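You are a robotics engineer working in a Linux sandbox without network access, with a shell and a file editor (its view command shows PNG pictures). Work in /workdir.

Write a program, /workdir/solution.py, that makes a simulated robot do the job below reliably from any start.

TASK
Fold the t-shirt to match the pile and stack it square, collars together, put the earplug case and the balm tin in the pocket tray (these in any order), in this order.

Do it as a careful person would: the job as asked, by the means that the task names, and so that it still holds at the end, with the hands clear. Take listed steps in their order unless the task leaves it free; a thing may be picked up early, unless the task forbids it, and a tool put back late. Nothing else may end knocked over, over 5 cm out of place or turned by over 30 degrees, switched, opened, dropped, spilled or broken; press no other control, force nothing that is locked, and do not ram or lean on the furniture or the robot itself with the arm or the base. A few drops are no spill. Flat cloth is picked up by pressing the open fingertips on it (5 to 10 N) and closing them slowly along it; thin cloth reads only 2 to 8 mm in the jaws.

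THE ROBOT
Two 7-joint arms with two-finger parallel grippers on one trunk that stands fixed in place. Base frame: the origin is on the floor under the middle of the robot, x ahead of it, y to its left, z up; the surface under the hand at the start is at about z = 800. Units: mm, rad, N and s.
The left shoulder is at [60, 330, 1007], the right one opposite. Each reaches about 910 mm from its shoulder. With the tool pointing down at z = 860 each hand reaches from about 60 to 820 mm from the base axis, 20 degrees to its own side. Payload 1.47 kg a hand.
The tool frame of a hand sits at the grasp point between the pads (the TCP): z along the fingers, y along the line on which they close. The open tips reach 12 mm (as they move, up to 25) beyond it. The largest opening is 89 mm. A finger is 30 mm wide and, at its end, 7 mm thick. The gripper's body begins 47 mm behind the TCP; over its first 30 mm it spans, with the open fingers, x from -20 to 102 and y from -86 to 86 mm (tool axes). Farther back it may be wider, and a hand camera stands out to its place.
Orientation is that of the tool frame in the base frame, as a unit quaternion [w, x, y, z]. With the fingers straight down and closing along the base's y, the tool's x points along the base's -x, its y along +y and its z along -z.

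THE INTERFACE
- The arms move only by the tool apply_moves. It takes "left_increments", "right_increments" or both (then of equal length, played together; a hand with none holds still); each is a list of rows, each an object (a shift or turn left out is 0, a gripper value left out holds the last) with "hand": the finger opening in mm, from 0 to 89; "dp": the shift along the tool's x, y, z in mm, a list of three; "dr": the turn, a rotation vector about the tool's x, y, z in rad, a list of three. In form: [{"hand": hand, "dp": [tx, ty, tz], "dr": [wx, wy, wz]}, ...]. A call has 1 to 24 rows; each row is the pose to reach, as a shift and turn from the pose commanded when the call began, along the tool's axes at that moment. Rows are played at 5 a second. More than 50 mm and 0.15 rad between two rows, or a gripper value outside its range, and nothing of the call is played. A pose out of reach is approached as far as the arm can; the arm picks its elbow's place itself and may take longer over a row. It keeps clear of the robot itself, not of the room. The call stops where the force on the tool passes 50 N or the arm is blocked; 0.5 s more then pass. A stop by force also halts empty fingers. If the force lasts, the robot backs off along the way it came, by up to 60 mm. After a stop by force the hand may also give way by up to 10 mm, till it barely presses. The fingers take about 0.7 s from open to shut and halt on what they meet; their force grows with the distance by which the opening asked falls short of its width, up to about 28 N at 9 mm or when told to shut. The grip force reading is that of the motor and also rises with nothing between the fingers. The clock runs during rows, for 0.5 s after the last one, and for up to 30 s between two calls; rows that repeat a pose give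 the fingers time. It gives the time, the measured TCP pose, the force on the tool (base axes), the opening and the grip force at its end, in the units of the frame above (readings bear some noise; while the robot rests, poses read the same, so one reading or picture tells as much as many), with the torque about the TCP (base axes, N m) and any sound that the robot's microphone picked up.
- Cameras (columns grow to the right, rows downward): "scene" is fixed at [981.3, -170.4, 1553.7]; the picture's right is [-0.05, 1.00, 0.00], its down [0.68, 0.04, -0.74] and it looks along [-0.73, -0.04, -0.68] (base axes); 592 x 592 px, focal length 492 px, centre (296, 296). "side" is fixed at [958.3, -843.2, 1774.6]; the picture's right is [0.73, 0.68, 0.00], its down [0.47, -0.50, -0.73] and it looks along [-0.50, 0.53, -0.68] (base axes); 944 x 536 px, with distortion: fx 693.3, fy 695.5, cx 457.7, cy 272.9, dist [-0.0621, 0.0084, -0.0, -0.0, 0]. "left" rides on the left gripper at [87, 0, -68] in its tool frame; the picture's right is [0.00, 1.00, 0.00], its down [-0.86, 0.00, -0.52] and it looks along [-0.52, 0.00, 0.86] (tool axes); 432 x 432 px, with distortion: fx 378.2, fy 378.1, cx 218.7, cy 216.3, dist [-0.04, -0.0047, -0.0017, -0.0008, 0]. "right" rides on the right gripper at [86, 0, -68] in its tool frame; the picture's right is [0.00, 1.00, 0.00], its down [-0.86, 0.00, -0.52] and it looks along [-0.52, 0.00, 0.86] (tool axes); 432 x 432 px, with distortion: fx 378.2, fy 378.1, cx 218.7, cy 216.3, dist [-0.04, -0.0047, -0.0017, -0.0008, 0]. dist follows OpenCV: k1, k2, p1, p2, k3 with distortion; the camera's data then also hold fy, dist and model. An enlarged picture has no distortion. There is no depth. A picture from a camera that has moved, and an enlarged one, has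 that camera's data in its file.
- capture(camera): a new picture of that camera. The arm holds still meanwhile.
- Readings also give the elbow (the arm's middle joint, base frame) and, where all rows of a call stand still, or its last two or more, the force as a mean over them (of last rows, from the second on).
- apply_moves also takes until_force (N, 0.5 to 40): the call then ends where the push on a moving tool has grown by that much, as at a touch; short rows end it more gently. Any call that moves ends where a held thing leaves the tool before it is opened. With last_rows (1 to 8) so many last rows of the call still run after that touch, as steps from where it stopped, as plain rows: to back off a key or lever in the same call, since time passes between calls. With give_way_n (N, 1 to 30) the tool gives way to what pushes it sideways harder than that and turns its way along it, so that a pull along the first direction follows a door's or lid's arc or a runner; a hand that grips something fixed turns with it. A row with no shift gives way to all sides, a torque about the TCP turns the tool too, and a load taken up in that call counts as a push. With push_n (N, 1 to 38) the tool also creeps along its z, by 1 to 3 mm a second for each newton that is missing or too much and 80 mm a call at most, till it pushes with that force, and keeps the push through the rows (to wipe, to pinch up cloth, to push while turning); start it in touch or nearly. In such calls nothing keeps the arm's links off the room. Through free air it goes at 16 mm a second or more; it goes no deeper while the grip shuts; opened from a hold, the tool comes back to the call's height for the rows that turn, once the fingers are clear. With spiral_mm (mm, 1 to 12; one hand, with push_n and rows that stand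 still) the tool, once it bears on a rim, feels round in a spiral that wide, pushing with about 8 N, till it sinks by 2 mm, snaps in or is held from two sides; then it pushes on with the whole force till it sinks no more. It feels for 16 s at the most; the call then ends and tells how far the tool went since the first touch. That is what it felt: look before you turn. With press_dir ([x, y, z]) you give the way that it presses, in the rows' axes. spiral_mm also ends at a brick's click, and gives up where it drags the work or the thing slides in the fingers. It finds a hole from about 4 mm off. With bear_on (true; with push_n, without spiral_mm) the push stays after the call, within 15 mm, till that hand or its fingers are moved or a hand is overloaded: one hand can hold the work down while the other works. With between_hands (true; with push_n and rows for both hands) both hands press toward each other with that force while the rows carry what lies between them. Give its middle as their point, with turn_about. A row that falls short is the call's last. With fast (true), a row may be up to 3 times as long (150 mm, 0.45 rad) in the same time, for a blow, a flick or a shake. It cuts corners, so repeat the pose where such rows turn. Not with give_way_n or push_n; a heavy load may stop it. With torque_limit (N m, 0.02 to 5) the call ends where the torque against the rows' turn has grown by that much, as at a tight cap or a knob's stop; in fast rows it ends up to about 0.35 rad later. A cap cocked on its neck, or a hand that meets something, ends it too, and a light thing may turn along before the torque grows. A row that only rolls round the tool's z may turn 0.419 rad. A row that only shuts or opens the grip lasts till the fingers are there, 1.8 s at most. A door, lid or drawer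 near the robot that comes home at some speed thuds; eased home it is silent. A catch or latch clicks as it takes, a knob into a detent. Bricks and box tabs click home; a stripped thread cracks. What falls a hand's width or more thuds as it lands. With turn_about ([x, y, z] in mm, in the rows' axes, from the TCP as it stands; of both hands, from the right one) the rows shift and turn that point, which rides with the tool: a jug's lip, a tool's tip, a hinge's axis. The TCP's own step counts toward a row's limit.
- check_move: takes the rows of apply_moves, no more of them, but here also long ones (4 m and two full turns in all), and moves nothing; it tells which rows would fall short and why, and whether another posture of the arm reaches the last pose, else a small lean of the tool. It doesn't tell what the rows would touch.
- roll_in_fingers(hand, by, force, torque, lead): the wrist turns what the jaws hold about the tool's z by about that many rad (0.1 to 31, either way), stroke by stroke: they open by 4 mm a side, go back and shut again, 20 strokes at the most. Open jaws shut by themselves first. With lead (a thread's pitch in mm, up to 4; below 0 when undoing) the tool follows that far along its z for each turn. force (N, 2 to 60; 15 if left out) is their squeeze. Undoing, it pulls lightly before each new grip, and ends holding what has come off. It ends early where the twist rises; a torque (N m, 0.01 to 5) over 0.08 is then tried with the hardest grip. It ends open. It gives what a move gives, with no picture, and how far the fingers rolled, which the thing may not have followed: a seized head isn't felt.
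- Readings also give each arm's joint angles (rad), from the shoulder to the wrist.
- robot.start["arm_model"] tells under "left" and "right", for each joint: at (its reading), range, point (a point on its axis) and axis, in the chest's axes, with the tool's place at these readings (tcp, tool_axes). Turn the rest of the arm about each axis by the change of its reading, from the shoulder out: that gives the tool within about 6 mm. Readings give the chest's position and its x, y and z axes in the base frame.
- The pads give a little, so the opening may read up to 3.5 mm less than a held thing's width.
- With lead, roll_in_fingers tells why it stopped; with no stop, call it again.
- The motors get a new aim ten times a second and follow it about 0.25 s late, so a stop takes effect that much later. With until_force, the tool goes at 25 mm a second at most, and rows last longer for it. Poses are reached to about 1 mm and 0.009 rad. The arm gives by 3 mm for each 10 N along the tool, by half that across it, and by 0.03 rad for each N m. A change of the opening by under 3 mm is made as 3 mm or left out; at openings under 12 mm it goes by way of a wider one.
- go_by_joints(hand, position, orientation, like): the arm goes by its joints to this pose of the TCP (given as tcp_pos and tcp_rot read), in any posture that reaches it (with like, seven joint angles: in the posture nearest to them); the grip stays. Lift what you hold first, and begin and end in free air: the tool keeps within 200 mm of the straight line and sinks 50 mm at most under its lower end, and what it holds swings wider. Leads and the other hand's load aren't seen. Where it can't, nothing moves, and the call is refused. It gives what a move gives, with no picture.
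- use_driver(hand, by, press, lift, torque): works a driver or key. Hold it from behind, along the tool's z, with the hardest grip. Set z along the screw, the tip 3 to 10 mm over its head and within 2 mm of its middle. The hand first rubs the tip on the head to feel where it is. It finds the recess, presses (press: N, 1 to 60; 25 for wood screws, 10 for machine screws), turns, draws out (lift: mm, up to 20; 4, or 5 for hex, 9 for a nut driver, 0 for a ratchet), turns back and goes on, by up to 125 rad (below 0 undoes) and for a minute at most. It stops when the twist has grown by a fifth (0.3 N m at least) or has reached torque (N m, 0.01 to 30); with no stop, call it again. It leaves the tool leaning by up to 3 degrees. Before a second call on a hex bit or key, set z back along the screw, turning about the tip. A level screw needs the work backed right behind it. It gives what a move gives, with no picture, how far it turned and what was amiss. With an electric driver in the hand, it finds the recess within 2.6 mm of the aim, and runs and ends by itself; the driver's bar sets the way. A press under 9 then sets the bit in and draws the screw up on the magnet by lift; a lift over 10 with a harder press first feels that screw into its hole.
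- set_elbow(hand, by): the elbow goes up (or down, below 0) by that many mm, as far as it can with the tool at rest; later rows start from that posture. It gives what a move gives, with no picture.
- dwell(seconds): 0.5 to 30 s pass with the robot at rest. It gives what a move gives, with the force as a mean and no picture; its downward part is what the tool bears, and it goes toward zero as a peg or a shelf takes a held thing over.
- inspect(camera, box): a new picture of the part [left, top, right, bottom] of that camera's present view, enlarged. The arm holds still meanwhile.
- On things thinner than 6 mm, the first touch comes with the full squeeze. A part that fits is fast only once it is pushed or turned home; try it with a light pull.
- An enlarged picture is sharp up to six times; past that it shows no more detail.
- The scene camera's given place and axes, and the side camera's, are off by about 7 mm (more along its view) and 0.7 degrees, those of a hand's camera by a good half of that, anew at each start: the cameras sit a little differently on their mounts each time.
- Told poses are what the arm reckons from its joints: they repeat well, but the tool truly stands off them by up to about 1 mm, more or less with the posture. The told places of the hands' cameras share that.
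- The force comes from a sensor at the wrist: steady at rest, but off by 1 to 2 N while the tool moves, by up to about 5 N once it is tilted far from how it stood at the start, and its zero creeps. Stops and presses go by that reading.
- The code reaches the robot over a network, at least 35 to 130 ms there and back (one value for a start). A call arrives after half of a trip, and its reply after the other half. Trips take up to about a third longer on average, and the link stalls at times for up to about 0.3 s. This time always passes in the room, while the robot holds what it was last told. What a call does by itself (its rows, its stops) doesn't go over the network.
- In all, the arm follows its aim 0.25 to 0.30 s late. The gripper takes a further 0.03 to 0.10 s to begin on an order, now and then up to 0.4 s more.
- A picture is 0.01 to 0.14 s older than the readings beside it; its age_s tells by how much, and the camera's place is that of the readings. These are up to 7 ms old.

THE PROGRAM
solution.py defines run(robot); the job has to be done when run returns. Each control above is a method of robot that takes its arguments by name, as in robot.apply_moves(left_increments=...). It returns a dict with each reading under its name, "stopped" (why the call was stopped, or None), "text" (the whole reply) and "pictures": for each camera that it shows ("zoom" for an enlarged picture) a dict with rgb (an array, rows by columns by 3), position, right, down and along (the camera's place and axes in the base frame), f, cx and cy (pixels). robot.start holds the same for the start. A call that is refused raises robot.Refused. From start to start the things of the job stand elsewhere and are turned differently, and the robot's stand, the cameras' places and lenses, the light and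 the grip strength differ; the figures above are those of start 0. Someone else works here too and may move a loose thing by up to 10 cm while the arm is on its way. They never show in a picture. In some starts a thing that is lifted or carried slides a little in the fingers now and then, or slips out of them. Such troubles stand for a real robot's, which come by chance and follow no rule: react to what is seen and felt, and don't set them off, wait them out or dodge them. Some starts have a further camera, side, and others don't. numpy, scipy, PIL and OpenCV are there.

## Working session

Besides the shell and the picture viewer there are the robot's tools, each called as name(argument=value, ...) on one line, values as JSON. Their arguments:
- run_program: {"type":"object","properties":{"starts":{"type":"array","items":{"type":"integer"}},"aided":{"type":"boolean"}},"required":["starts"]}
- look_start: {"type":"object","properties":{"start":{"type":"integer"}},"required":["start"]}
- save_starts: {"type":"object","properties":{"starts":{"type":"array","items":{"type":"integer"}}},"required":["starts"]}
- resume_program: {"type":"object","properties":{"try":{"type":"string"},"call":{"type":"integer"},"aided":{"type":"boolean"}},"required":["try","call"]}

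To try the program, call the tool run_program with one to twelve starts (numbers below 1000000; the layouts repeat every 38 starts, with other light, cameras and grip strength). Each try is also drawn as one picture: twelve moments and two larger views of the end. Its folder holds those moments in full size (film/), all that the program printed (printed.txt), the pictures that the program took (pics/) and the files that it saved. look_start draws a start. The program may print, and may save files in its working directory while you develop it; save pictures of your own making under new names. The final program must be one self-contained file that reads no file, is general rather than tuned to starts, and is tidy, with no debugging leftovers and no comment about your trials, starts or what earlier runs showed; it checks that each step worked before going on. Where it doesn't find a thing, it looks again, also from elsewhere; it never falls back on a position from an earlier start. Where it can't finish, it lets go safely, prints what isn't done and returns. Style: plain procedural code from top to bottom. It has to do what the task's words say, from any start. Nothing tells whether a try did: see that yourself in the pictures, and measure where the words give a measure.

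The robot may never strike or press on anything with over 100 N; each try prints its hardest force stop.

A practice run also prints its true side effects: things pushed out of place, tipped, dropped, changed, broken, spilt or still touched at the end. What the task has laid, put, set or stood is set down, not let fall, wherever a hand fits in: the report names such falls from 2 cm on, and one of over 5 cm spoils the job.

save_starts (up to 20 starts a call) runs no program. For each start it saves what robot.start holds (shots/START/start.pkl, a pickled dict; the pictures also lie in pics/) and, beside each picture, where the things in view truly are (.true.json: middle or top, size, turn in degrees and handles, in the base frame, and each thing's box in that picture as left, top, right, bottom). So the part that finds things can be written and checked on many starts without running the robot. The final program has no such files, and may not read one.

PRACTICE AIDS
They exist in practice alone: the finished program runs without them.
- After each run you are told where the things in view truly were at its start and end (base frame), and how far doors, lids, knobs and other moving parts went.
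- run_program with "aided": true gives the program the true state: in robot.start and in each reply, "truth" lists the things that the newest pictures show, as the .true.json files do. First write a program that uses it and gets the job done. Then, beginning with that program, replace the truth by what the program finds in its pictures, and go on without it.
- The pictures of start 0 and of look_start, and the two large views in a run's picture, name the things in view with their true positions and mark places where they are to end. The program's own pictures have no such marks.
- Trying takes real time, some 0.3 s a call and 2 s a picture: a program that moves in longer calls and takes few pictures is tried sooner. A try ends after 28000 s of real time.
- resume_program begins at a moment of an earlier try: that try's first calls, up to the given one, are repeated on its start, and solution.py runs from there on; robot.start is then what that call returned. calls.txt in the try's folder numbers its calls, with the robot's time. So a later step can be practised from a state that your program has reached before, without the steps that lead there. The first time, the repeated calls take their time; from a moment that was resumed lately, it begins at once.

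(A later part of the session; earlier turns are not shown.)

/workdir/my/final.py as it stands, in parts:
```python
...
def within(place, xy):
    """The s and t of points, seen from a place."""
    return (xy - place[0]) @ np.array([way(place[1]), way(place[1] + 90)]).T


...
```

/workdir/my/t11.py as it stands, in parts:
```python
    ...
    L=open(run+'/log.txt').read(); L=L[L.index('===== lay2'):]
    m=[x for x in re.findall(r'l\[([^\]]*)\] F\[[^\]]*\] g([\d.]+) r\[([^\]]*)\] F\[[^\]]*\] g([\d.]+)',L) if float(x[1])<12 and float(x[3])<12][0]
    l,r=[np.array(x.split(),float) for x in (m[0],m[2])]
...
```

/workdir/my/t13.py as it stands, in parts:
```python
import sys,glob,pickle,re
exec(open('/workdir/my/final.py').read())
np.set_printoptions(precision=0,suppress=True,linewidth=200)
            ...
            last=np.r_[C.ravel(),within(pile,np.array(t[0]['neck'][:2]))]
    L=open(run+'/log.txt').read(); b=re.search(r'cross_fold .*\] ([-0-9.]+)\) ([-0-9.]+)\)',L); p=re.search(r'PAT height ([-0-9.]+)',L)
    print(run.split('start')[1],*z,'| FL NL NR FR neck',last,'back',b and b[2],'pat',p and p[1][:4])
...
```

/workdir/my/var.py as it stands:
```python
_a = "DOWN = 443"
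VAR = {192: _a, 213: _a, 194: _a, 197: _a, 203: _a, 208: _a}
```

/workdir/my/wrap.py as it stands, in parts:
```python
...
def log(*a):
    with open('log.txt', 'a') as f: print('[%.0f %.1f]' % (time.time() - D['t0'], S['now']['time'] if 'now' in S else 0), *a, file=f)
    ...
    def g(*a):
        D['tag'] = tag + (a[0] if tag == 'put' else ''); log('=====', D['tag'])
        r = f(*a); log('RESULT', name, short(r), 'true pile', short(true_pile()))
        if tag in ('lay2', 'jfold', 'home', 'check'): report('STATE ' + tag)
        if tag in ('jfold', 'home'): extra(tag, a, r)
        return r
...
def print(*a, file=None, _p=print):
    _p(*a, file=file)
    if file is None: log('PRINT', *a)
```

View /tmp/a.png

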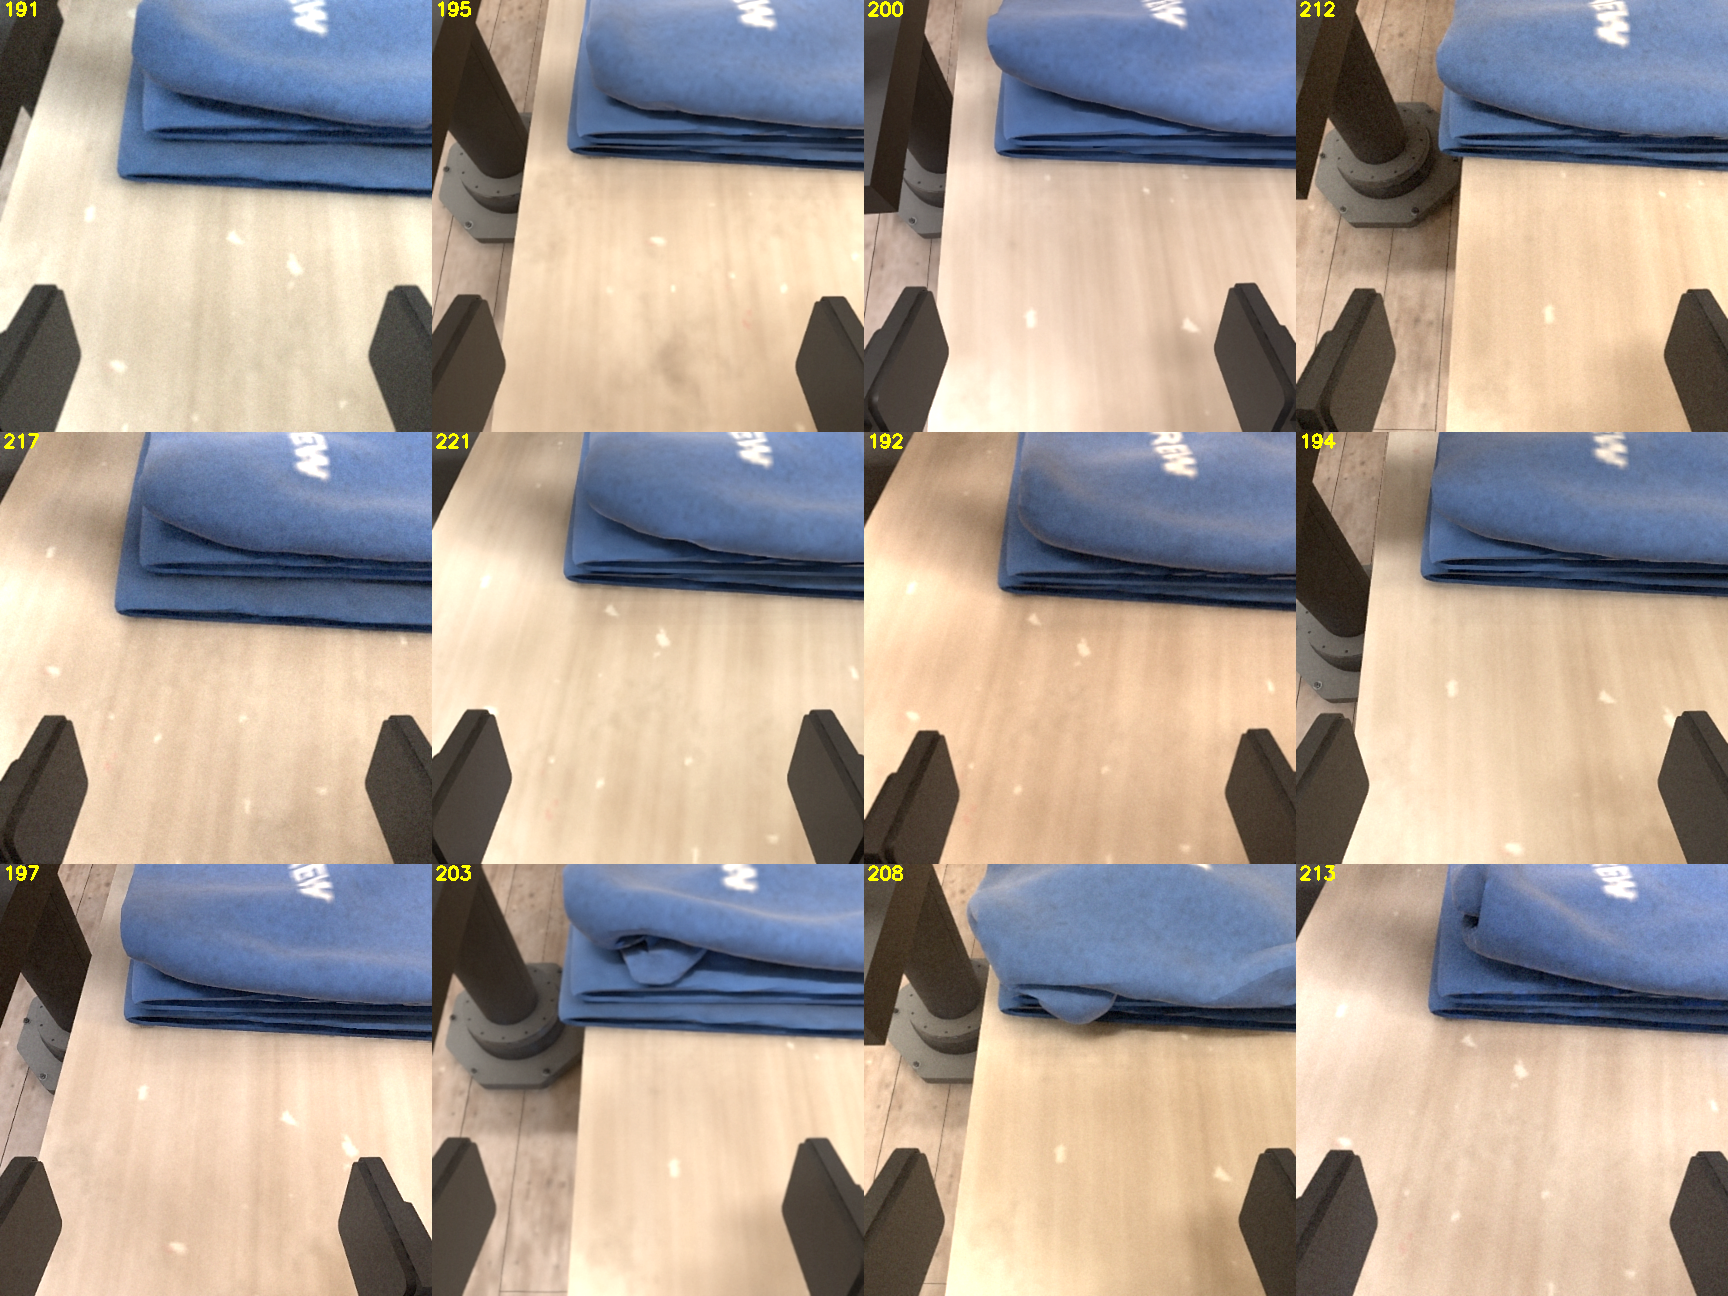

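```bash
cd /workdir; cat > my/t14.py <<'EOF'
import sys,glob,pickle,re
exec(open('/workdir/my/final.py').read())
np.set_printoptions(precision=0,suppress=True,linewidth=200)
for run in sys.argv[1:]:
    L=open(run+'/log.txt').read(); m=re.search(r'RESULT place_pile \(\[([^\]]*)\] ([-0-9.]+)\)',L); pile=(np.array(m[1].split(),float),float(m[2]))
    L=L[L.index('===== jfold'):L.index('RESULT side_folds')]
    M=re.findall(r'l\[([^\]]*)\] F\[[^\]]*\] g([\d.]+) r\[([^\]]*)\] F\[[^\]]*\] g([\d.]+)',L)
    M=[[np.array(x[k].split(),float) for k in (0,2)]+[x[1],x[3]] for x in M if float(x[1])<15 and float(x[3])<15]
    l,r,a,b=min(M,key=lambda x:within(pile,x[1][:2])[1])
    print(run.split('start')[1],'pile',pile[0],pile[1],'apex left',np.r_[within(pile,l[:2]),l[2]-839],'right',np.r_[within(pile,r[:2]),r[2]-839],'gaps',a,b)
EOF
python3 my/t14.py runs/021_start* runs/022_start*
```

```text
152 pile [ 539. -283.] 1.4 apex left [-163. -159.  299.] right [  62. -188.  288.] gaps 3.6 6.4
154 pile [ 519. -299.] 9.0 apex left [-153. -153.  293.] right [  92. -182.  283.] gaps 5.2 6.4
155 pile [ 545. -315.] 1.9 apex left [-148. -154.  299.] right [ 103. -187.  287.] gaps 4.4 5.3
158 pile [ 514. -338.] -0.3 apex left [-149. -154.  293.] right [  99. -186.  287.] gaps 3.5 5.2
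160 pile [ 520. -348.] -0.8 apex left [-150. -144.  289.] right [  98. -183.  283.] gaps 4.3 8.0
161 pile [ 549. -265.] 1.2 apex left [-151. -160.  294.] right [ 104. -192.  283.] gaps 4.8 6.8
163 pile [ 503. -360.] -1.4 apex left [-144. -141.  293.] right [ 112. -185.  288.] gaps 3.6 6.0
164 pile [ 519. -302.] 7.7 apex left [-148. -157.  294.] right [ 106. -186.  287.] gaps 4.1 4.9
166 pile [ 526. -279.] 2.0 apex left [-152. -156.  298.] right [  94. -181.  283.] gaps 3.6 6.7
176 pile [ 517. -333.] -0.8 apex left [-153. -158.  302.] right [  94. -187.  288.] gaps 4.8 5.2
179 pile [ 524. -280.] 7.6 apex left [-158. -159.  292.] right [  79. -187.  295.] gaps 6.2 6.6
182 pile [ 547. -276.] -0.9 apex left [-162. -155.  298.] right [  70. -181.  283.] gaps 4.8 6.0
191 pile [ 534. -315.] 3.0 apex left [-138. -150.  288.] right [ 114. -177.  293.] gaps 6.0 6.5
192 pile [ 520. -298.] 9.1 apex left [-142. -154.  293.] right [ 102. -183.  297.] gaps 5.9 6.5
194 pile [ 548. -252.] -3.1 apex left [-143. -158.  298.] right [ 114. -189.  285.] gaps 4.3 6.9
195 pile [ 535. -316.] -1.4 apex left [-137. -150.  290.] right [ 116. -179.  292.] gaps 4.8 6.0
197 pile [ 535. -308.] 3.7 apex left [-152. -155.  294.] right [  83. -185.  297.] gaps 3.5 6.8
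200 pile [ 497. -361.] -3.6 apex left [-142. -146.  286.] right [ 111. -179.  292.] gaps 4.8 7.2
203 pile [ 531. -358.] -0.7 apex left [-141. -128.  289.] right [ 112. -185.  298.] gaps 5.5 6.0
208 pile [ 511. -369.] 0.3 apex left [-144. -119.  291.] right [ 107. -185.  297.] gaps 4.9 5.2
212 pile [ 531. -354.] -0.3 apex left [-141. -130.  287.] right [ 110. -177.  292.] gaps 4.9 6.5
213 pile [ 521. -301.] 7.8 apex left [-147. -154.  295.] right [  99. -184.  297.] gaps 5.2 5.2
217 pile [ 526. -279.] 8.4 apex left [-140. -152.  293.] right [ 113. -178.  293.] gaps 4.4 5.6
221 pile [ 515. -301.] 7.7 apex left [-144. -151.  289.] right [ 108. -178.  293.] gaps 4.8 6.3
```

```bash
cd /workdir; ls; ls my | head -100; wc -l my/final.py my/wrap.py my/var.py
```

```text
my
pics
runs
shots
solution.py
start0
L.py
airv.py
arm.py
core.py
dev.py
e1.py
e2.py
e3.py
e4.py
e5.py
e6.py
e7.py
f1.py
f2.py
final.py
final_021.py
fit.py
fit2.py
kin.py
lib0.py
m1.png
m2.png
m3.png
m4.png
mm.py
mock.py
mock2.py
montage.py
ob.py
om.py
om2.py
pk.py
pv.py
st.sh
stubs.py
stubs2.py
sum.sh
t1.py
t10.py
t11.py
t12.py
t13.py
t14.py
t2.py
t3.py
t4.py
t5.py
t6.py
t7.py
t8.py
t9.py
things.py
truths.py
v.png
v2.png
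var.py
vis.py
wrap.py
 1037 my/final.py
   69 my/wrap.py
    2 my/var.py
 1108 total
```

```bash
cd /workdir; sed -n 1,380p my/final.py
```

```text
"""Fold the t-shirt onto its pile, then put the balm tin and the earplug case in the pocket tray.

The pile stands out of the left arm's reach, so it is slid between the arms, the shirt is
folded on top of it, and the whole pile is pushed back to its place.

A place is a pair (xy, heading in degrees). For the pile and the shirt the heading points to
the collar; s runs that way from the middle and t to the left of it. Lengths are in mm.
"""
from itertools import product

import cv2
import numpy as np
from scipy.spatial.transform import Rotation, Slerp

HANDS = ('left', 'right')
TABLE = 800.0
PILE_TOP = 839.0
PILE_HALF = (186.0, 143.0)    # half the pile's length and width
SPINE = -183.0                # where the hands lay the cross fold, along the pile
CREEP = 7.0                   # how far the shirt creeps to the right on the pile as that is pushed back
DRILL = 430.0                 # how far behind the bench's near edge the drill's bit ends
REACH = 628.0                 # how far from its shoulder a wrist is let go
S = {}                        # the robot, its latest readings, the commanded poses, what was seen


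class Trouble(Exception):
    """A step did not work out."""


# ---------------------------------------------------------------- geometry

def way(deg):
    return np.array([np.cos(np.radians(deg)), np.sin(np.radians(deg))])


def heading(v):
    return np.degrees(np.arctan2(v[1], v[0]))


def wrap(deg):
    return (deg + 180) % 360 - 180


def on(place, s, t):
    """The point s ahead of a place and t to its left."""
    return place[0] + s * way(place[1]) + t * way(place[1] + 90)


def within(place, xy):
    """The s and t of points, seen from a place."""
    return (xy - place[0]) @ np.array([way(place[1]), way(place[1] + 90)]).T


def at(xy, z):
    return np.array([xy[0], xy[1], z], float)


def spin(axis, deg):
    axis = np.asarray(axis, float)
    return cv2.Rodrigues(axis / np.linalg.norm(axis) * np.radians(deg))[0]


def tool(yaw, pitch=0.0):
    """Fingers down with the camera on the side `yaw`; `pitch` leans them toward that side."""
    return spin([0, 0, 1], yaw) @ spin([0, 1, 0], -pitch) @ np.diag([1.0, -1.0, -1.0])


def trail(motion, deg):
    """The tilt that makes the fingers trail behind a hand going the way `motion`."""
    return spin(at(way(motion + 90), 0), deg)


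def angle_between(A, B):
    return Rotation.from_matrix(A.T @ B).magnitude()


def tip(opening):
    """How far the fingertips stand beyond the TCP."""
    return np.sqrt(55 ** 2 - (opening / 2 - 9) ** 2) - 30


def fingers_on(xy, z, R, opening):
    """The pose in which the open fingertips touch the height z at xy."""
    return at(xy, z + 15 * abs(R[2, 0]) + (opening / 2 + 7) * abs(R[2, 1])) - R[:, 2] * tip(opening), R


def holding(xy, z, R):
    """The pose in which pinched cloth leaves the jaws at xy and z."""
    return at(xy, z) - 18 * R[:, 2], R


# ---------------------------------------------------------------- the arms

def load_arms(start):
    C, c = np.array(start['chest axes']).T, np.array(start['chest position'])
    S['arm'] = {}
    for h, m in start['arm_model'].items():
        axes = np.array(m['axis']) @ C.T
        S['arm'][h] = dict(q=np.array(m['at']), limits=np.array(m['range']),
                           points=np.array(m['point']) @ C.T + c,
                           axes=axes / np.linalg.norm(axes, axis=1)[:, None],
                           p=C @ m['tcp'] + c, R=C @ np.array(m['tool_axes']).T)


def shoulder(h):
    return np.array([60.0, 330.0 if h == 'left' else -330.0, 1007.0])


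def from_shoulder(h, xy):
    return xy - shoulder(h)[:2]


def forward(h, q):
    """The tool's pose and the joints' points and axes at the joint angles q."""
    m, R, t, points, axes = S['arm'][h], np.eye(3), np.zeros(3), [], []
    for i in range(7):
        points.append(R @ m['points'][i] + t)
        axes.append(R @ m['axes'][i])
        turn = cv2.Rodrigues(m['axes'][i] * (q[i] - m['q'][i]))[0]
        t, R = t + R @ (m['points'][i] - turn @ m['points'][i]), R @ turn
    return R @ m['p'] + t, R @ m['R'], np.array(points), np.array(axes)


def plain_posture(h, p, R, out):
    """Joint angles for a pose, with the wrist unwound and the elbow up or swung out by `out` rad."""
    limits, found = S['arm'][h]['limits'], []
    azimuth = np.radians(heading(p - 247 * R[:, 2] - shoulder(h))) * (-1 if h == 'left' else 1)
    for roll in (0, -2, 2):
        rest = np.array([azimuth - out, 0.2 + 0.4 * abs(out), out, 1.4, 0, 1.5, roll])
        q = rest.copy()
        for k in range(60):
            pq, Rq, points, axes = forward(h, q)
            error = np.r_[(p - pq) / 300, Rotation.from_matrix(R @ Rq.T).as_rotvec()]
            J = np.r_[np.cross(axes, pq - points).T / 300, axes.T]
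            inverse = J.T @ np.linalg.inv(J @ J.T + 2e-3 * np.eye(6))
            dq = inverse @ error + (0.3 * (np.eye(7) - inverse @ J) @ (rest - q) if k < 45 else 0)
            q = np.clip(q + dq * min(1, 0.4 / (np.abs(dq).max() + 1e-9)), limits[:, 0] + 0.05, limits[:, 1] - 0.05)
        found.append((1000 * np.abs(error).max() + 0.2 * abs(q[6]) + abs(q[2] - out) + abs(q[4]), q.tolist()))
    return min(found)[1]


def stretch(h, p, R):
    """Distance of the wrist from the shoulder that a pose needs."""
    w = np.asarray(p) - 247 * R[:, 2] - shoulder(h)
    along = w @ R[:, 2]
    return np.hypot(along, np.sqrt(max(w @ w - along ** 2, 0)) - 76)


def lean(h, p, R):
    """R, leaned outward by as much as it takes to reach p."""
    if stretch(h, p, R) <= REACH:
        return R
    out = np.asarray(p) - shoulder(h)
    axis = np.cross(R[:, 2], out)
    low, high = 0.0, max(np.degrees(np.arccos(R[:, 2] @ out / np.linalg.norm(out))) - 17, 0.0)
    for _ in range(10):
        mid = (low + high) / 2
        low, high = (low, mid) if stretch(h, p, spin(axis, mid) @ R) <= REACH else (mid, high)
    return spin(axis, high) @ R


def note(reply, resync=False):
    """Keep a reply's readings; follow them where the arm is not where it was sent."""
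    S['now'] = reply
    for h in HANDS:
        p, q = np.array(reply[h + '_tcp_pos'], float), reply[h + '_tcp_rot']
        R = Rotation.from_quat([q[1], q[2], q[3], q[0]]).as_matrix()
        if resync or np.linalg.norm(S[h][0] - p) > 9 or angle_between(S[h][1], R) > 0.06:
            S[h] = (p, R)
    return reply


def gap(h):
    return S['now'][h + '_finger_gap']


def between(a, b, t):
    return a[0] + (b[0] - a[0]) * t, Slerp([0, 1], Rotation.from_matrix([a[1], b[1]]))(t).as_matrix()


def rows_needed(a, b, step, turn):
    return max(1, int(np.ceil(max(np.linalg.norm(b[0] - a[0]) / step, angle_between(a[1], b[1]) / turn))))


def play(paths, **options):
    """Send paths (hand: list of (position, rotation, opening)), adding rows where a step is too long."""
    count, k = len(next(iter(paths.values()))), 0
    while k < count:
        rows, last = {h: [] for h in paths}, {h: S[h] for h in paths}
        for _ in range(24):
            n = max(rows_needed(last[h], paths[h][k], 49, 0.147) for h in paths)
            for h, path in paths.items():
                last[h] = between(last[h], path[k], 1 / n)
                row = {'dp': (S[h][1].T @ (last[h][0] - S[h][0])).tolist(),
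                       'dr': Rotation.from_matrix(S[h][1].T @ last[h][1]).as_rotvec().tolist()}
                if path[k][2] is not None:
                    row['hand'] = float(path[k][2])
                rows[h].append(row)
            k += n == 1
            if k == count:
                break
        reply = S['robot'].apply_moves(**{h + '_increments': rows[h] for h in paths}, **options)
        S.update(last)
        note(reply, bool(reply['stopped']) or 'push_n' in options)
        if reply['stopped']:
            return reply['stopped']
        if 'push_n' not in options and any(np.linalg.norm(S[h][0] - last[h][0]) > 25 for h in paths):
            return 'a pose is out of reach'
    return None


def route(step=45, **hands):
    """Paths through waypoints (position, rotation[, opening]); None keeps what was there."""
    hands = {h: w if isinstance(w, list) else [w] for h, w in hands.items()}
    here, paths = {h: S[h] for h in hands}, {h: [] for h in hands}
    for k in range(max(map(len, hands.values()))):
        goal = {}
        for h, waypoints in hands.items():
            p, R, opening = (*waypoints[min(k, len(waypoints) - 1)], None)[:3]
            p = here[h][0] if p is None else np.array(p, float)
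            goal[h] = (p, lean(h, p, here[h][1] if R is None else R), opening)
        n = max(rows_needed(here[h], goal[h], step, 0.135) for h in hands)
        for h in hands:
            for i in range(n):
                p, R = between(here[h], goal[h], (i + 1) / n)
                paths[h].append((p, lean(h, p, R), goal[h][2]))
            here[h] = goal[h]
    return paths


def eased(paths):
    """The paths averaged over a second, which is how long hanging cloth takes to swing to and fro."""
    out = {}
    for h, path in paths.items():
        path = [(*S[h], None)] * 4 + path + path[-1:] * 4
        points = [np.mean([row[0] for row in path[k - 2:k + 3]], axis=0) for k in range(2, len(path) - 2)]
        out[h] = [(p, lean(h, p, row[1]), row[2]) for p, row in zip(points, path[2:])]
    return out


def move(step=45, **hands):
    """A move of empty hands; one that is cut short, other than by force, is taken up once more."""
    paths = route(step, **hands)
    stopped = play(paths)
    if stopped and 'force' not in stopped:
        play(route(step, **{h: path[-1] for h, path in paths.items()}))


def carry(step=45, ease=False, **hands):
    """A move that has to run to its end."""
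    paths = route(step, **hands)
    stopped = play(eased(paths) if ease else paths)
    if stopped:
        raise Trouble(stopped)


def swing_to(h, p, R, out=0.0):
    """Go to a pose by the joints, into a known posture."""
    p = np.array(p, float)
    R = lean(h, p, R)
    x, y, z, w = Rotation.from_matrix(R).as_quat()
    for _ in range(2):
        try:
            note(S['robot'].go_by_joints(hand=h, position=p.tolist(), orientation=[w, x, y, z],
                                         like=plain_posture(h, p, R, out)), True)
            return
        except S['robot'].Refused:
            move(**{h: (p, None)})
    move(**{h: (p, R)})


def closing(pose, opening):
    """Rows that shut the jaws slowly while the fingertips stay at their depth."""
    p, R = pose
    gaps = list(np.linspace(opening, 0, 5)[1:]) + [0, 0]
    return [(p - R[:, 2] * (tip(g) - tip(opening)) + R[:, 0] * 0.6 * (-1) ** k, R, g) for k, g in enumerate(gaps)]


def has_cloth(h):
    return 1.0 <= gap(h) < 25


def pinch(press=8, elbow=0.7, **spots):
    """Pinch up flat cloth; spots are hand=(xy, height of the cloth, yaw, least pitch, opening)."""
    poses = {}
    for h, (xy, z, yaw, least, opening) in sorted(spots.items(), reverse=True):
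        for pitch in range(least, 62, 2):
            poses[h] = fingers_on(xy, z, tool(yaw, pitch), opening)
            if stretch(h, *poses[h]) <= REACH:
                break
        if len(spots) == 2:
            aside, out = ([0, 140], 0.7) if h == 'left' else ([-20, -100], elbow)
            swing_to(h, at(xy + aside, 1080), poses[h][1], out)
    for _ in range(3):
        carry(**{h: [(p + [0, 0, 55], R, spots[h][4]), (p + [0, 0, 22], R)] for h, (p, R) in poses.items()})
        free = {h: S['now'][h + '_force'][2] for h in poses}
        carry(12, **poses)
        for _ in range(4):
            missing = {h: press - (S['now'][h + '_force'][2] - free[h]) for h in poses}
            poses = {h: (p - [0, 0, np.clip(0.35 * missing[h], -6, 3)], R) for h, (p, R) in poses.items()}
            if max(missing.values()) < press - 2.5:
                break
            carry(**poses)
        play({h: [(*poses[h], None)] + closing(poses[h], spots[h][4]) for h in poses})
        poses = {h: pose for h, pose in poses.items() if not has_cloth(h)}
        if not poses:
            return
    raise Trouble('the fingers get no cloth')


def let_go(*hands, opening=45, back=70):
    """Open the jaws and draw the fingers off the cloth."""
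    paths = {}
    for h in hands:
        p, R = S[h]
        points = [p + [0, 0, 1 + k] for k in range(3)]
        points += [p - R[:, 2] * back * t + [0, 0, 3 + 20 * t] for t in (0.25, 0.6, 1)]
        paths[h] = [(q, lean(h, q, R), opening) for q in points]
    play(paths)


# ---------------------------------------------------------------- pictures

CELL = 2.0
GRID = np.stack(np.meshgrid(np.arange(50, 1150, CELL), np.arange(-1200, 450, CELL), indexing='ij'), -1)


def photo(h):
    cam = dict(S['robot'].capture(camera=h)['pictures'][h])
    cam.update({key: np.asarray(cam[key], float) for key in ('position', 'right', 'down', 'along')})
    cam['cx'], cam['cy'] = np.array([cam['cx'], cam['cy']]) + S['skew'][h]
    return cam


def project(cam, points):
    d = np.asarray(points, float) - cam['position']
    depth = np.maximum(d @ cam['along'], 1e-3)
    x, y = d @ cam['right'] / depth, d @ cam['down'] / depth
    if cam.get('dist') is not None:
        k1, k2, p1, p2, k3 = cam['dist']
        r = np.minimum(x * x + y * y, 1.5)
        s = 1 + r * (k1 + r * (k2 + r * k3))
        x, y = x * s + 2 * p1 * x * y + p2 * (r + 2 * x * x), y * s + p1 * (r + 2 * y * y) + 2 * p2 * x * y
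    return np.stack([cam['f'] * x + cam['cx'] - 0.5, cam.get('fy', cam['f']) * y + cam['cy'] - 0.5], -1)


def ray(cam, pixel):
    K = np.array([[cam['f'], 0, cam['cx'] - 0.5], [0, cam.get('fy', cam['f']), cam['cy'] - 0.5], [0, 0, 1]])
    dist = np.array(cam['dist'] if cam.get('dist') is not None else [0.0] * 5, float)
    x, y = cv2.undistortPoints(np.asarray(pixel, float).reshape(1, 1, 2), K, dist).ravel()
    return x * cam['right'] + y * cam['down'] + cam['along']


def ground(cam, pixel, z):
    d = ray(cam, pixel)
    return (cam['position'] + d * (z - cam['position'][2]) / d[2])[:2]


def triangulate(cams, pixels):
    """The point that the pixels show, and by how many pixels they disagree."""
    A, b = np.zeros((3, 3)), np.zeros(3)
    for cam, pixel in zip(cams, pixels):
        d = ray(cam, pixel)
        across = np.eye(3) - np.outer(d, d) / (d @ d)
        A, b = A + across, b + across @ cam['position']
    point = np.linalg.lstsq(A, b, rcond=None)[0]
    return point, max(np.linalg.norm(project(cam, point) - pixel) for cam, pixel in zip(cams, pixels))


def blue(rgb):
    """The mask of the shirts' colour."""
    r, g, b = np.moveaxis(cv2.blur(rgb, (3, 3)).astype(np.float32), -1, 0)
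    mask = ((b - r > 0.06 * (b + r) + 2) & (b > g)).astype(np.uint8)
    return cv2.morphologyEx(mask, cv2.MORPH_OPEN, np.ones((3, 3), np.uint8))


def unhidden(cam):
    """The pixels of a hand camera that the open fingers leave free."""
    free = np.ones(cam['rgb'].shape[:2], np.uint8)
    free[:3] = free[-3:] = free[:, :3] = free[:, -3:] = 0
```

```bash
cd /workdir; sed -n 380,720p my/final.py
```

```text
    free[:3] = free[-3:] = free[:, :3] = free[:, -3:] = 0
    finger = np.array([[0, 268], [48, 268], [104, 345], [92, 432], [0, 432]])
    cv2.fillPoly(free, [finger, finger * [-1, 1] + [432, 0]], 0)
    return free


def look_down(xy, height, yaw=None, h='right', behind=0):
    """A picture of xy from above it, or from `behind` it, or from as near to that as the arm gets."""
    yaw = np.clip(heading(from_shoulder(h, xy)), -60, 60) if yaw is None else yaw
    for short in range(behind, 500, 20):
        R = tool(yaw, 31 + np.degrees(np.arctan2(short, height)))
        p = at(xy - short * way(yaw), TABLE + height) - R @ [87, 0, -68]
        if stretch(h, p, R) <= REACH:
            break
    move(**{h: (p, R, 89)})
    if np.abs(np.array(S['now'][h + '_joint angles']) - plain_posture(h, p, R, 0)).max() > 0.7:
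        swing_to(h, p, R)
    return photo(h)


def plan_view(cam, z):
    """A picture laid on the plane at height z: its colours, and 1 for cloth, 0 for none, -1 for unseen."""
    uv = project(cam, np.dstack([GRID, np.full(GRID.shape[:2], z)])).astype(np.float32)
    seen = cv2.remap(unhidden(cam), uv, None, cv2.INTER_NEAREST) > 0
    rgb = cv2.remap(cam['rgb'], uv, None, cv2.INTER_LINEAR) * seen[..., None]
    cloth = blue(rgb)
    for outline in cv2.findContours(cloth, cv2.RETR_LIST, cv2.CHAIN_APPROX_SIMPLE)[0]:
        if cv2.contourArea(outline) * CELL ** 2 < 12000:
            cv2.drawContours(cloth, [outline], -1, 1, -1)
    return rgb, np.where(seen, cloth.astype(np.int8), -1)


def sample(view, xy):
    i = np.clip(np.rint((xy - GRID[0, 0]) / CELL).astype(int), 0, np.array(GRID.shape[:2]) - 1)
    return view[i[..., 0], i[..., 1]]


def rim(cloth, origin, outward, across, near, far):
    """For each offset `across` (to the left of `outward`): how far out the cloth ends, or nan."""
    steps = np.arange(near, far, 1.0)
    seen = sample(cloth, origin + across[:, None, None] * way(outward + 90) + steps[None, :, None] * way(outward))
    end = np.argmax(seen != 1, axis=1)
    return np.where((end > 0) & (seen[np.arange(len(across)), end] == 0), steps[end] - 0.5, np.nan)


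def edge(cloth, origin, outward, span, near, far):
    """The straight edge that ends the cloth that way, as a point on it and its normal; or None."""
    across = np.linspace(*span, 31)
    depth = rim(cloth, origin, outward, across, near, far)
    best = np.zeros(len(across), bool)
    for i in range(len(across)):
        for j in range(i + 6, len(across)):
            slope = (depth[j] - depth[i]) / (across[j] - across[i])
            fits = np.abs(depth[i] + slope * (across - across[i]) - depth) < 4
            if abs(slope) < 0.45 and fits.sum() > best.sum():
                best = fits
    if best.sum() < 6:
        return None
    slope, offset = np.polyfit(across[best], depth[best], 1)
    middle = across[best].mean()
    return on((origin, outward), offset + slope * middle, middle), outward - np.degrees(np.arctan(slope))


def meet(a, b):
    """Where two lines cross that are each given by a point and a normal."""
    normals = np.array([way(a[1]), way(b[1])])
    return np.linalg.solve(normals, [normals[0] @ a[0], normals[1] @ b[0]])


def emblem(cam, z, near, radius):
    """The place of a folded shirt, from the yellow peak and the white words on its chest; or None."""
    rgb, cloth = plan_view(cam, z)
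    r, _, b = np.moveaxis(rgb.astype(np.float32), -1, 0)
    inside = cv2.erode((cloth == 1).astype(np.uint8), np.ones((9, 9), np.uint8)) > 0
    inside &= np.linalg.norm(GRID - near, axis=-1) < radius
    if not inside.any():
        return None
    printed = inside & (r > 1.6 * np.median(r[inside]) + 20)
    peak, words = GRID[printed & (b < 0.72 * r)], GRID[printed & (b > 0.85 * r)]
    if len(peak) < 25 or len(words) < 100:
        return None
    upright = np.linalg.eigh(np.cov(words.T))[1][:, 0]
    angle = heading(upright * np.sign(upright @ (peak.mean(0) - words.mean(0)))) + 0.5
    return on((peak.mean(0), angle), 21, -1.5), angle


def see_shirt(h, near, z, height=470, yaw=None):
    """Look for the topmost folded shirt where it should be, then from places around."""
    for offset, rise in (([-35, 0], 0), ([-35, -90], 100), ([-35, 90], 100), ([-100, 0], 150)):
        place = emblem(look_down(near + offset, min(height + rise, 660), yaw, h), z, near, 220)
        if place:
            return place
    raise Trouble('no folded shirt is in sight where one should be')


# ---------------------------------------------------------------- the bench and the small things

THINGS = {        # range of hue, least saturation, height of the top, length, width
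    'tray': ((32, 56), 0.6, 825, 130, 100),
    'case': ((8, 31), 0.65, 818, 50, 36),
    'tin': ((85, 160), 0.22, 819, 46, 46)}


def find(name, cam):
    """A thing's middle and the heading of its long side, or None."""
    (low, high), least, z, length, width = THINGS[name]
    hsv = cv2.cvtColor(cv2.GaussianBlur(plan_view(cam, z)[0], (3, 3), 0), cv2.COLOR_RGB2HSV)
    mask = cv2.inRange(hsv, (int(np.ceil(low / 2)), int(255 * least) + 1, 26), (high // 2, 255, 255))
    mask = cv2.morphologyEx(mask, cv2.MORPH_OPEN, cv2.getStructuringElement(cv2.MORPH_CROSS, (3, 3)))
    mask = cv2.morphologyEx(mask, cv2.MORPH_CLOSE, np.ones((5, 5), np.uint8))
    best, found = 20, None
    for outline in cv2.findContours(mask, cv2.RETR_EXTERNAL, cv2.CHAIN_APPROX_NONE)[0]:
        middle, (a, b), angle = cv2.minAreaRect(GRID[outline[:, 0, 1], outline[:, 0, 0]].astype(np.float32))
        misfit = max(abs(max(a, b) - length), abs(min(a, b) - width))
        if misfit < best and cv2.contourArea(outline) * CELL ** 2 > 0.6 * a * b:
            best, found = misfit, (np.array(middle), angle + 90 * (b > a))
    return found


def sight(name, h, near):
    """Look for a thing from above where it should be, then from places around."""
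    for offset, height in (([0, 0], 430), ([0, 0], 580), ([70, -120], 580), ([0, 120], 580), ([150, 0], 580)):
        place = find(name, look_down(near + offset, height, None, h))
        if place:
            return place
    raise Trouble('the %s is not in sight' % name)


def true_up(h, tray):
    """Measure how a hand's camera sits askew, by looking at the tray from two sides."""
    for _ in range(2):
        places, slopes = [], []
        for side in (50, -50):
            cam = look_down(tray[0], 400, heading(from_shoulder(h, tray[0])) + side, h)
            tray = find('tray', cam) or sight('tray', h, tray[0])
            pixel = project(cam, at(tray[0], 825))
            places.append(tray[0])
            slopes.append(np.array([ground(cam, pixel + step, 825) - tray[0] for step in np.eye(2)]).T)
        skew = np.linalg.solve(slopes[0] - slopes[1], places[0] - places[1])
        if np.linalg.norm(skew) < 16:
            S['skew'][h] = skew
            return tray[0] - slopes[1] @ skew, tray[1]
    return tray


def bench_corner(cam, tray):
    """The bench's near left corner, where the brightness first drops going outward from the tray; or None."""
    rgb = plan_view(cam, TABLE)[0]
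    gray = np.where(rgb.any(-1) & np.any(np.abs(within(tray, GRID)) > [76, 61], axis=-1), rgb.mean(-1), np.nan)
    corner, steps = tray[0].copy(), np.arange(50, 300, CELL)
    for axis, outward, span in ((1, 90, (-220, 30)), (0, 180, (0, 170))):
        across = np.arange(*span, 4.0)
        seen = sample(gray, corner + across[:, None, None] * way(outward + 90) + steps[None, :, None] * way(outward))
        drop = np.ma.median(np.ma.masked_invalid(1 - seen[:, 4:] / seen[:, :-4]), axis=0).filled(0)
        if drop.max() < 0.14:
            return None
        first = np.argmax(drop > 0.14)
        corner[axis] += way(outward)[axis] * steps[first + 2 + np.argmax(drop[first:first + 4])]
    return corner


def survey():
    """Find the bench, the small things and the pile. The bench's origin is on its near edge, before the drill."""
    swing_to('right', [400, -520, 1150], tool(0, 10))
    swing_to('left', [380, 150, 1200], tool(-10, 25))
    tray = true_up('left', sight('tray', 'left', np.array([380.0, 60])))
    for offset in ([40, 20], [0, 60], [60, -20]):
        cam = look_down(tray[0] + offset, 540, 0, 'left')
        tray = find('tray', cam) or tray
        corner = bench_corner(cam, tray)
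        if corner is not None:
            break
    else:
        raise Trouble("the bench's corner is not in sight")
    S['bench'] = corner - [0, 252]
    S['seen'] = {name: find(name, cam) or sight(name, 'left', tray[0] + [100, -30]) for name in THINGS}
    swing_to('left', [330, 480, 1150], tool(-40, 30))
    true_up('right', tray)
    roughly = see_shirt('right', S['bench'] + [250, -660], PILE_TOP, 600)
    return see_shirt('right', roughly[0], PILE_TOP)


def room(points, things):
    """How far the points stay from the things."""
    outside = [np.maximum(np.abs(within(place, np.array(points))) - np.array(THINGS[name][3:]) / 2, 0)
               for name, place in things.items()]
    return np.linalg.norm(outside, axis=-1).min()


def in_tray(name, seen):
    return np.all(np.abs(within(seen['tray'], seen[name][0])) < np.array([68, 53]) - THINGS[name][4] / 2)


def grasp_for(name, seen):
    """The yaw and the width at which the fingers have the most room around a thing."""
    (xy, angle), (length, width) = seen[name], THINGS[name][3:]
    others = {other: place for other, place in seen.items() if other != name}
    if name == 'tin':
        choices = [(yaw, width) for yaw in range(-135, 30, 15)]
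    else:
        choices = [((angle + 150) % 180 - 150, width), ((angle + 240) % 180 - 150, length)]

    def merit(choice):
        fingers = [on((xy, choice[0]), s, t * (choice[1] / 2 + 14)) for s in (-15, 0, 15) for t in (-1, 1)]
        return min(room(fingers, others), 9) - abs(choice[0] + 90) / 100
    return max(choices, key=merit)


def set_down(xy, R, floor):
    """Lower what the left hand holds; True if it came to rest at the floor's height."""
    carry(25, left=(at(xy, 864), R))
    stopped = play(route(5, left=(at(xy, floor + 19), R)), until_force=3)
    return S['left'][0][2] < floor + 39 or 'force' not in str(stopped)


def put_away(name, other):
    """Bring a thing into the tray with the left hand, leaving the other one its half of it."""
    for _ in range(7):
        cam = look_down((S['seen'][name][0] + S['seen']['tray'][0]) / 2, 400, -80, 'left')
        seen = S['seen'] = {n: find(n, cam) or sight(n, 'left', place[0]) for n, place in S['seen'].items()}
        if in_tray(name, seen):
            return
        yaw, width = grasp_for(name, seen)
        xy, R = seen[name][0], tool(yaw)
        carry(left=(at(xy, 900), R, width + 18))
        close_up = find(name, photo('left'))
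        if not close_up or np.linalg.norm(close_up[0] - xy) > 9:
            continue
        xy = (xy + close_up[0]) / 2
        carry(left=(at(xy, 858), R))
        if play(route(8, left=(at(xy, 827), R)), until_force=6) and S['left'][0][2] > 834:
            move(left=(at(xy, 900), R))
            continue
        play({'left': [(*S['left'], width - 9)] * 3})
        tray = (seen['tray'][0], seen['tray'][1] % 180 - 180)
        end = np.sign((0 if in_tray(other, seen) else within(tray, xy)[0]) - within(tray, seen[other][0])[0])
        if abs(gap('left') - width) < 7:
            try:
                carry(20, left=(at(xy, 864), R))
                if not set_down(on(tray, 29 * end, 0), tool(tray[1]), TABLE + 4):
                    carry(20, left=(at(S['left'][0], 868), None))
                    set_down(xy, R, TABLE)
            except Trouble as trouble:
                print('The %s is picked up anew: %s' % (name, trouble))
        play({'left': [(*S['left'], width + 14)] * 3})
        move(left=(at(S['left'][0], 930), None))
    raise Trouble('the %s does not get into the tray' % name)


# ---------------------------------------------------------------- moving the pile

def from_drill(xy):
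    """How far a point stays before or to the right of the drill."""
    return np.linalg.norm(np.maximum(S['bench'] + [DRILL, 0] - xy, 0))


def margin(pile):
    """By how much both hands can work on a pile that lies there, clear of the drill and the small things."""
    def reach(s, t):
        return np.linalg.norm(from_shoulder('left', on(pile, s, t)))

    def bench(s, t):
        return on(pile, s, t) - S['bench']
    return min(868 - reach(-148, -118), 845 - reach(192, 150), 0.6 * (on(pile, -148, -118)[0] - 360),
               from_drill(on(pile, 232, 150)) - 35, from_drill(on(pile, 192, 185)) - 20,
               DRILL - 80 - bench(55, 273)[0], -35 - bench(40, 143)[1],
               bench(-186, -143)[0] + 15, bench(-186, 143)[0] + 15)


def work_place(home):
    """The place between the arms where the shirt is folded on the pile."""
    places = [(S['bench'] + [u, v], angle)
              for angle in range(-6, 16, 3) for u in range(170, 320, 5) for v in range(-300, -150, 5)]
    return max(places, key=lambda p: min(margin(p), 20) - 0.2 * abs(p[1] - home[1]) - 0.35 * max(p[1], 0)
               + 0.01 * (S['bench'] - p[0])[1])


def slide(h, pile, goal, spot, push):
    """Press the open fingers on a spot of the pile and take it along; a turn needs some way to go."""
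    turn, shift = goal[1] - pile[1], goal[0] - pile[0]
    side = way(heading(shift) + 90)
    detour = side * np.sign(side @ way(-30)) * np.sqrt(max((9 * turn) ** 2 - shift @ shift, 0)) / 2
    halfway = (pile[0] + goal[0]) / 2 + detour
    stops = [pile, (halfway, pile[1] + turn / 2), (goal[0] + 7 * way(heading(goal[0] - halfway)), goal[1])]
    yaw = heading(from_shoulder(h, on(pile, *spot))) - pile[1]
    for pitch in range(0, 56, 3):
        poses = [fingers_on(on(stop, *spot), PILE_TOP + 3, tool(yaw + stop[1], pitch), 89) for stop in stops]
        if max(stretch(h, *pose) for pose in poses) < REACH - 5:
            break
    carry(**{h: [(poses[0][0] + [0, 0, 110], poses[0][1], 89), poses[0]]})
    play({h: [(*S[h], None)] * 5}, push_n=push, press_dir=(-S[h][1][2]).tolist())
    sunk = [0, 0, S[h][0][2] - poses[0][0][2]]
    play(route(24, **{h: [(p + sunk, R) for p, R in poses[1:]]}), push_n=push, press_dir=(-S[h][1][2]).tolist())
    move(**{h: (S[h][0] - 50 * S[h][1][:, 2] + [0, 0, 70], None)})


def fetch(pile, goal):
    """Slide the pile toward the left hand. It shoves the crumpled shirt along, so it stops short of the goal."""
    stop = (np.array([(goal[0][0] + pile[0][0]) / 2, S['bench'][1] - 335]), (goal[1] + pile[1]) / 2)
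    for push in (33, 28, 24):
        slide('right', pile, stop, (-70, -10), push)
        pile = see_shirt('right', S['right'][0][:2] + [70, 40], PILE_TOP, yaw=0)
        if np.linalg.norm(pile[0] - stop[0]) < 50:
            return pile
    raise Trouble('the pile does not slide')


def place_pile(pile, goal):
    """Draw the pile the rest of the way with the left hand."""
    swing_to('left', at(pile[0] + [-90, 200], 1090), tool(-50, 30))
    for _ in range(4):
        if margin(pile) > min(margin(goal) - 9, 6):
            break
        spot = min([(s, t) for s in range(-110, -19, 15) for t in range(20, 96, 15)],
                   key=lambda x: np.hypot(*x) + 5 * max(np.linalg.norm(from_shoulder('left', on(pile, *x))) - 800, 0))
        slide('left', pile, goal, spot, 22)
        pile = see_shirt('left', goal[0] + [0, 15], PILE_TOP, 420, heading(from_shoulder('left', goal[0])))
    if margin(pile) < -35:
        raise Trouble('the pile does not come within reach of both hands')
    return pile


def shove(pile, goal):
    """Push the pile by its left edge toward the goal; gives where it should then be.

    Friction takes it along within a narrow cone only, so a course beyond that is steered by turning it.
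    """
    gyration, cone, depth = 200 ** 2, 12, PILE_HALF[1]
    start = (pile[0], pile[1] - 90)
    shift = within(start, goal[0])
    course = np.clip(heading(shift), -30, 30)
    length = shift @ way(course) / np.ceil(shift[0] / 295)
    most = np.degrees(100 * length / gyration)
    turn = np.clip(np.clip(goal[1] - pile[1], 2 * (course - cone), 2 * (course + cone)), -most, most)
    slant = np.clip(course - turn / 2, -cone, cone)
    stops = [(on(start, *k * length * way(slant + k * turn / 2)), start[1] + k * turn) for k in (1 / 3, 2 / 3, 1)]
    wanted = -depth * np.tan(np.radians(slant)) - gyration * np.radians(turn) / length

    def merit(spot):
        fingers = [on(start, -depth - s, spot + t) for s in (0, 20, 42) for t in (-52, -44, 44, 52)]
        drill = min(from_drill(on(start, -depth - s, spot + t)) for s, t in ((160, 30), (75, 86)))
```

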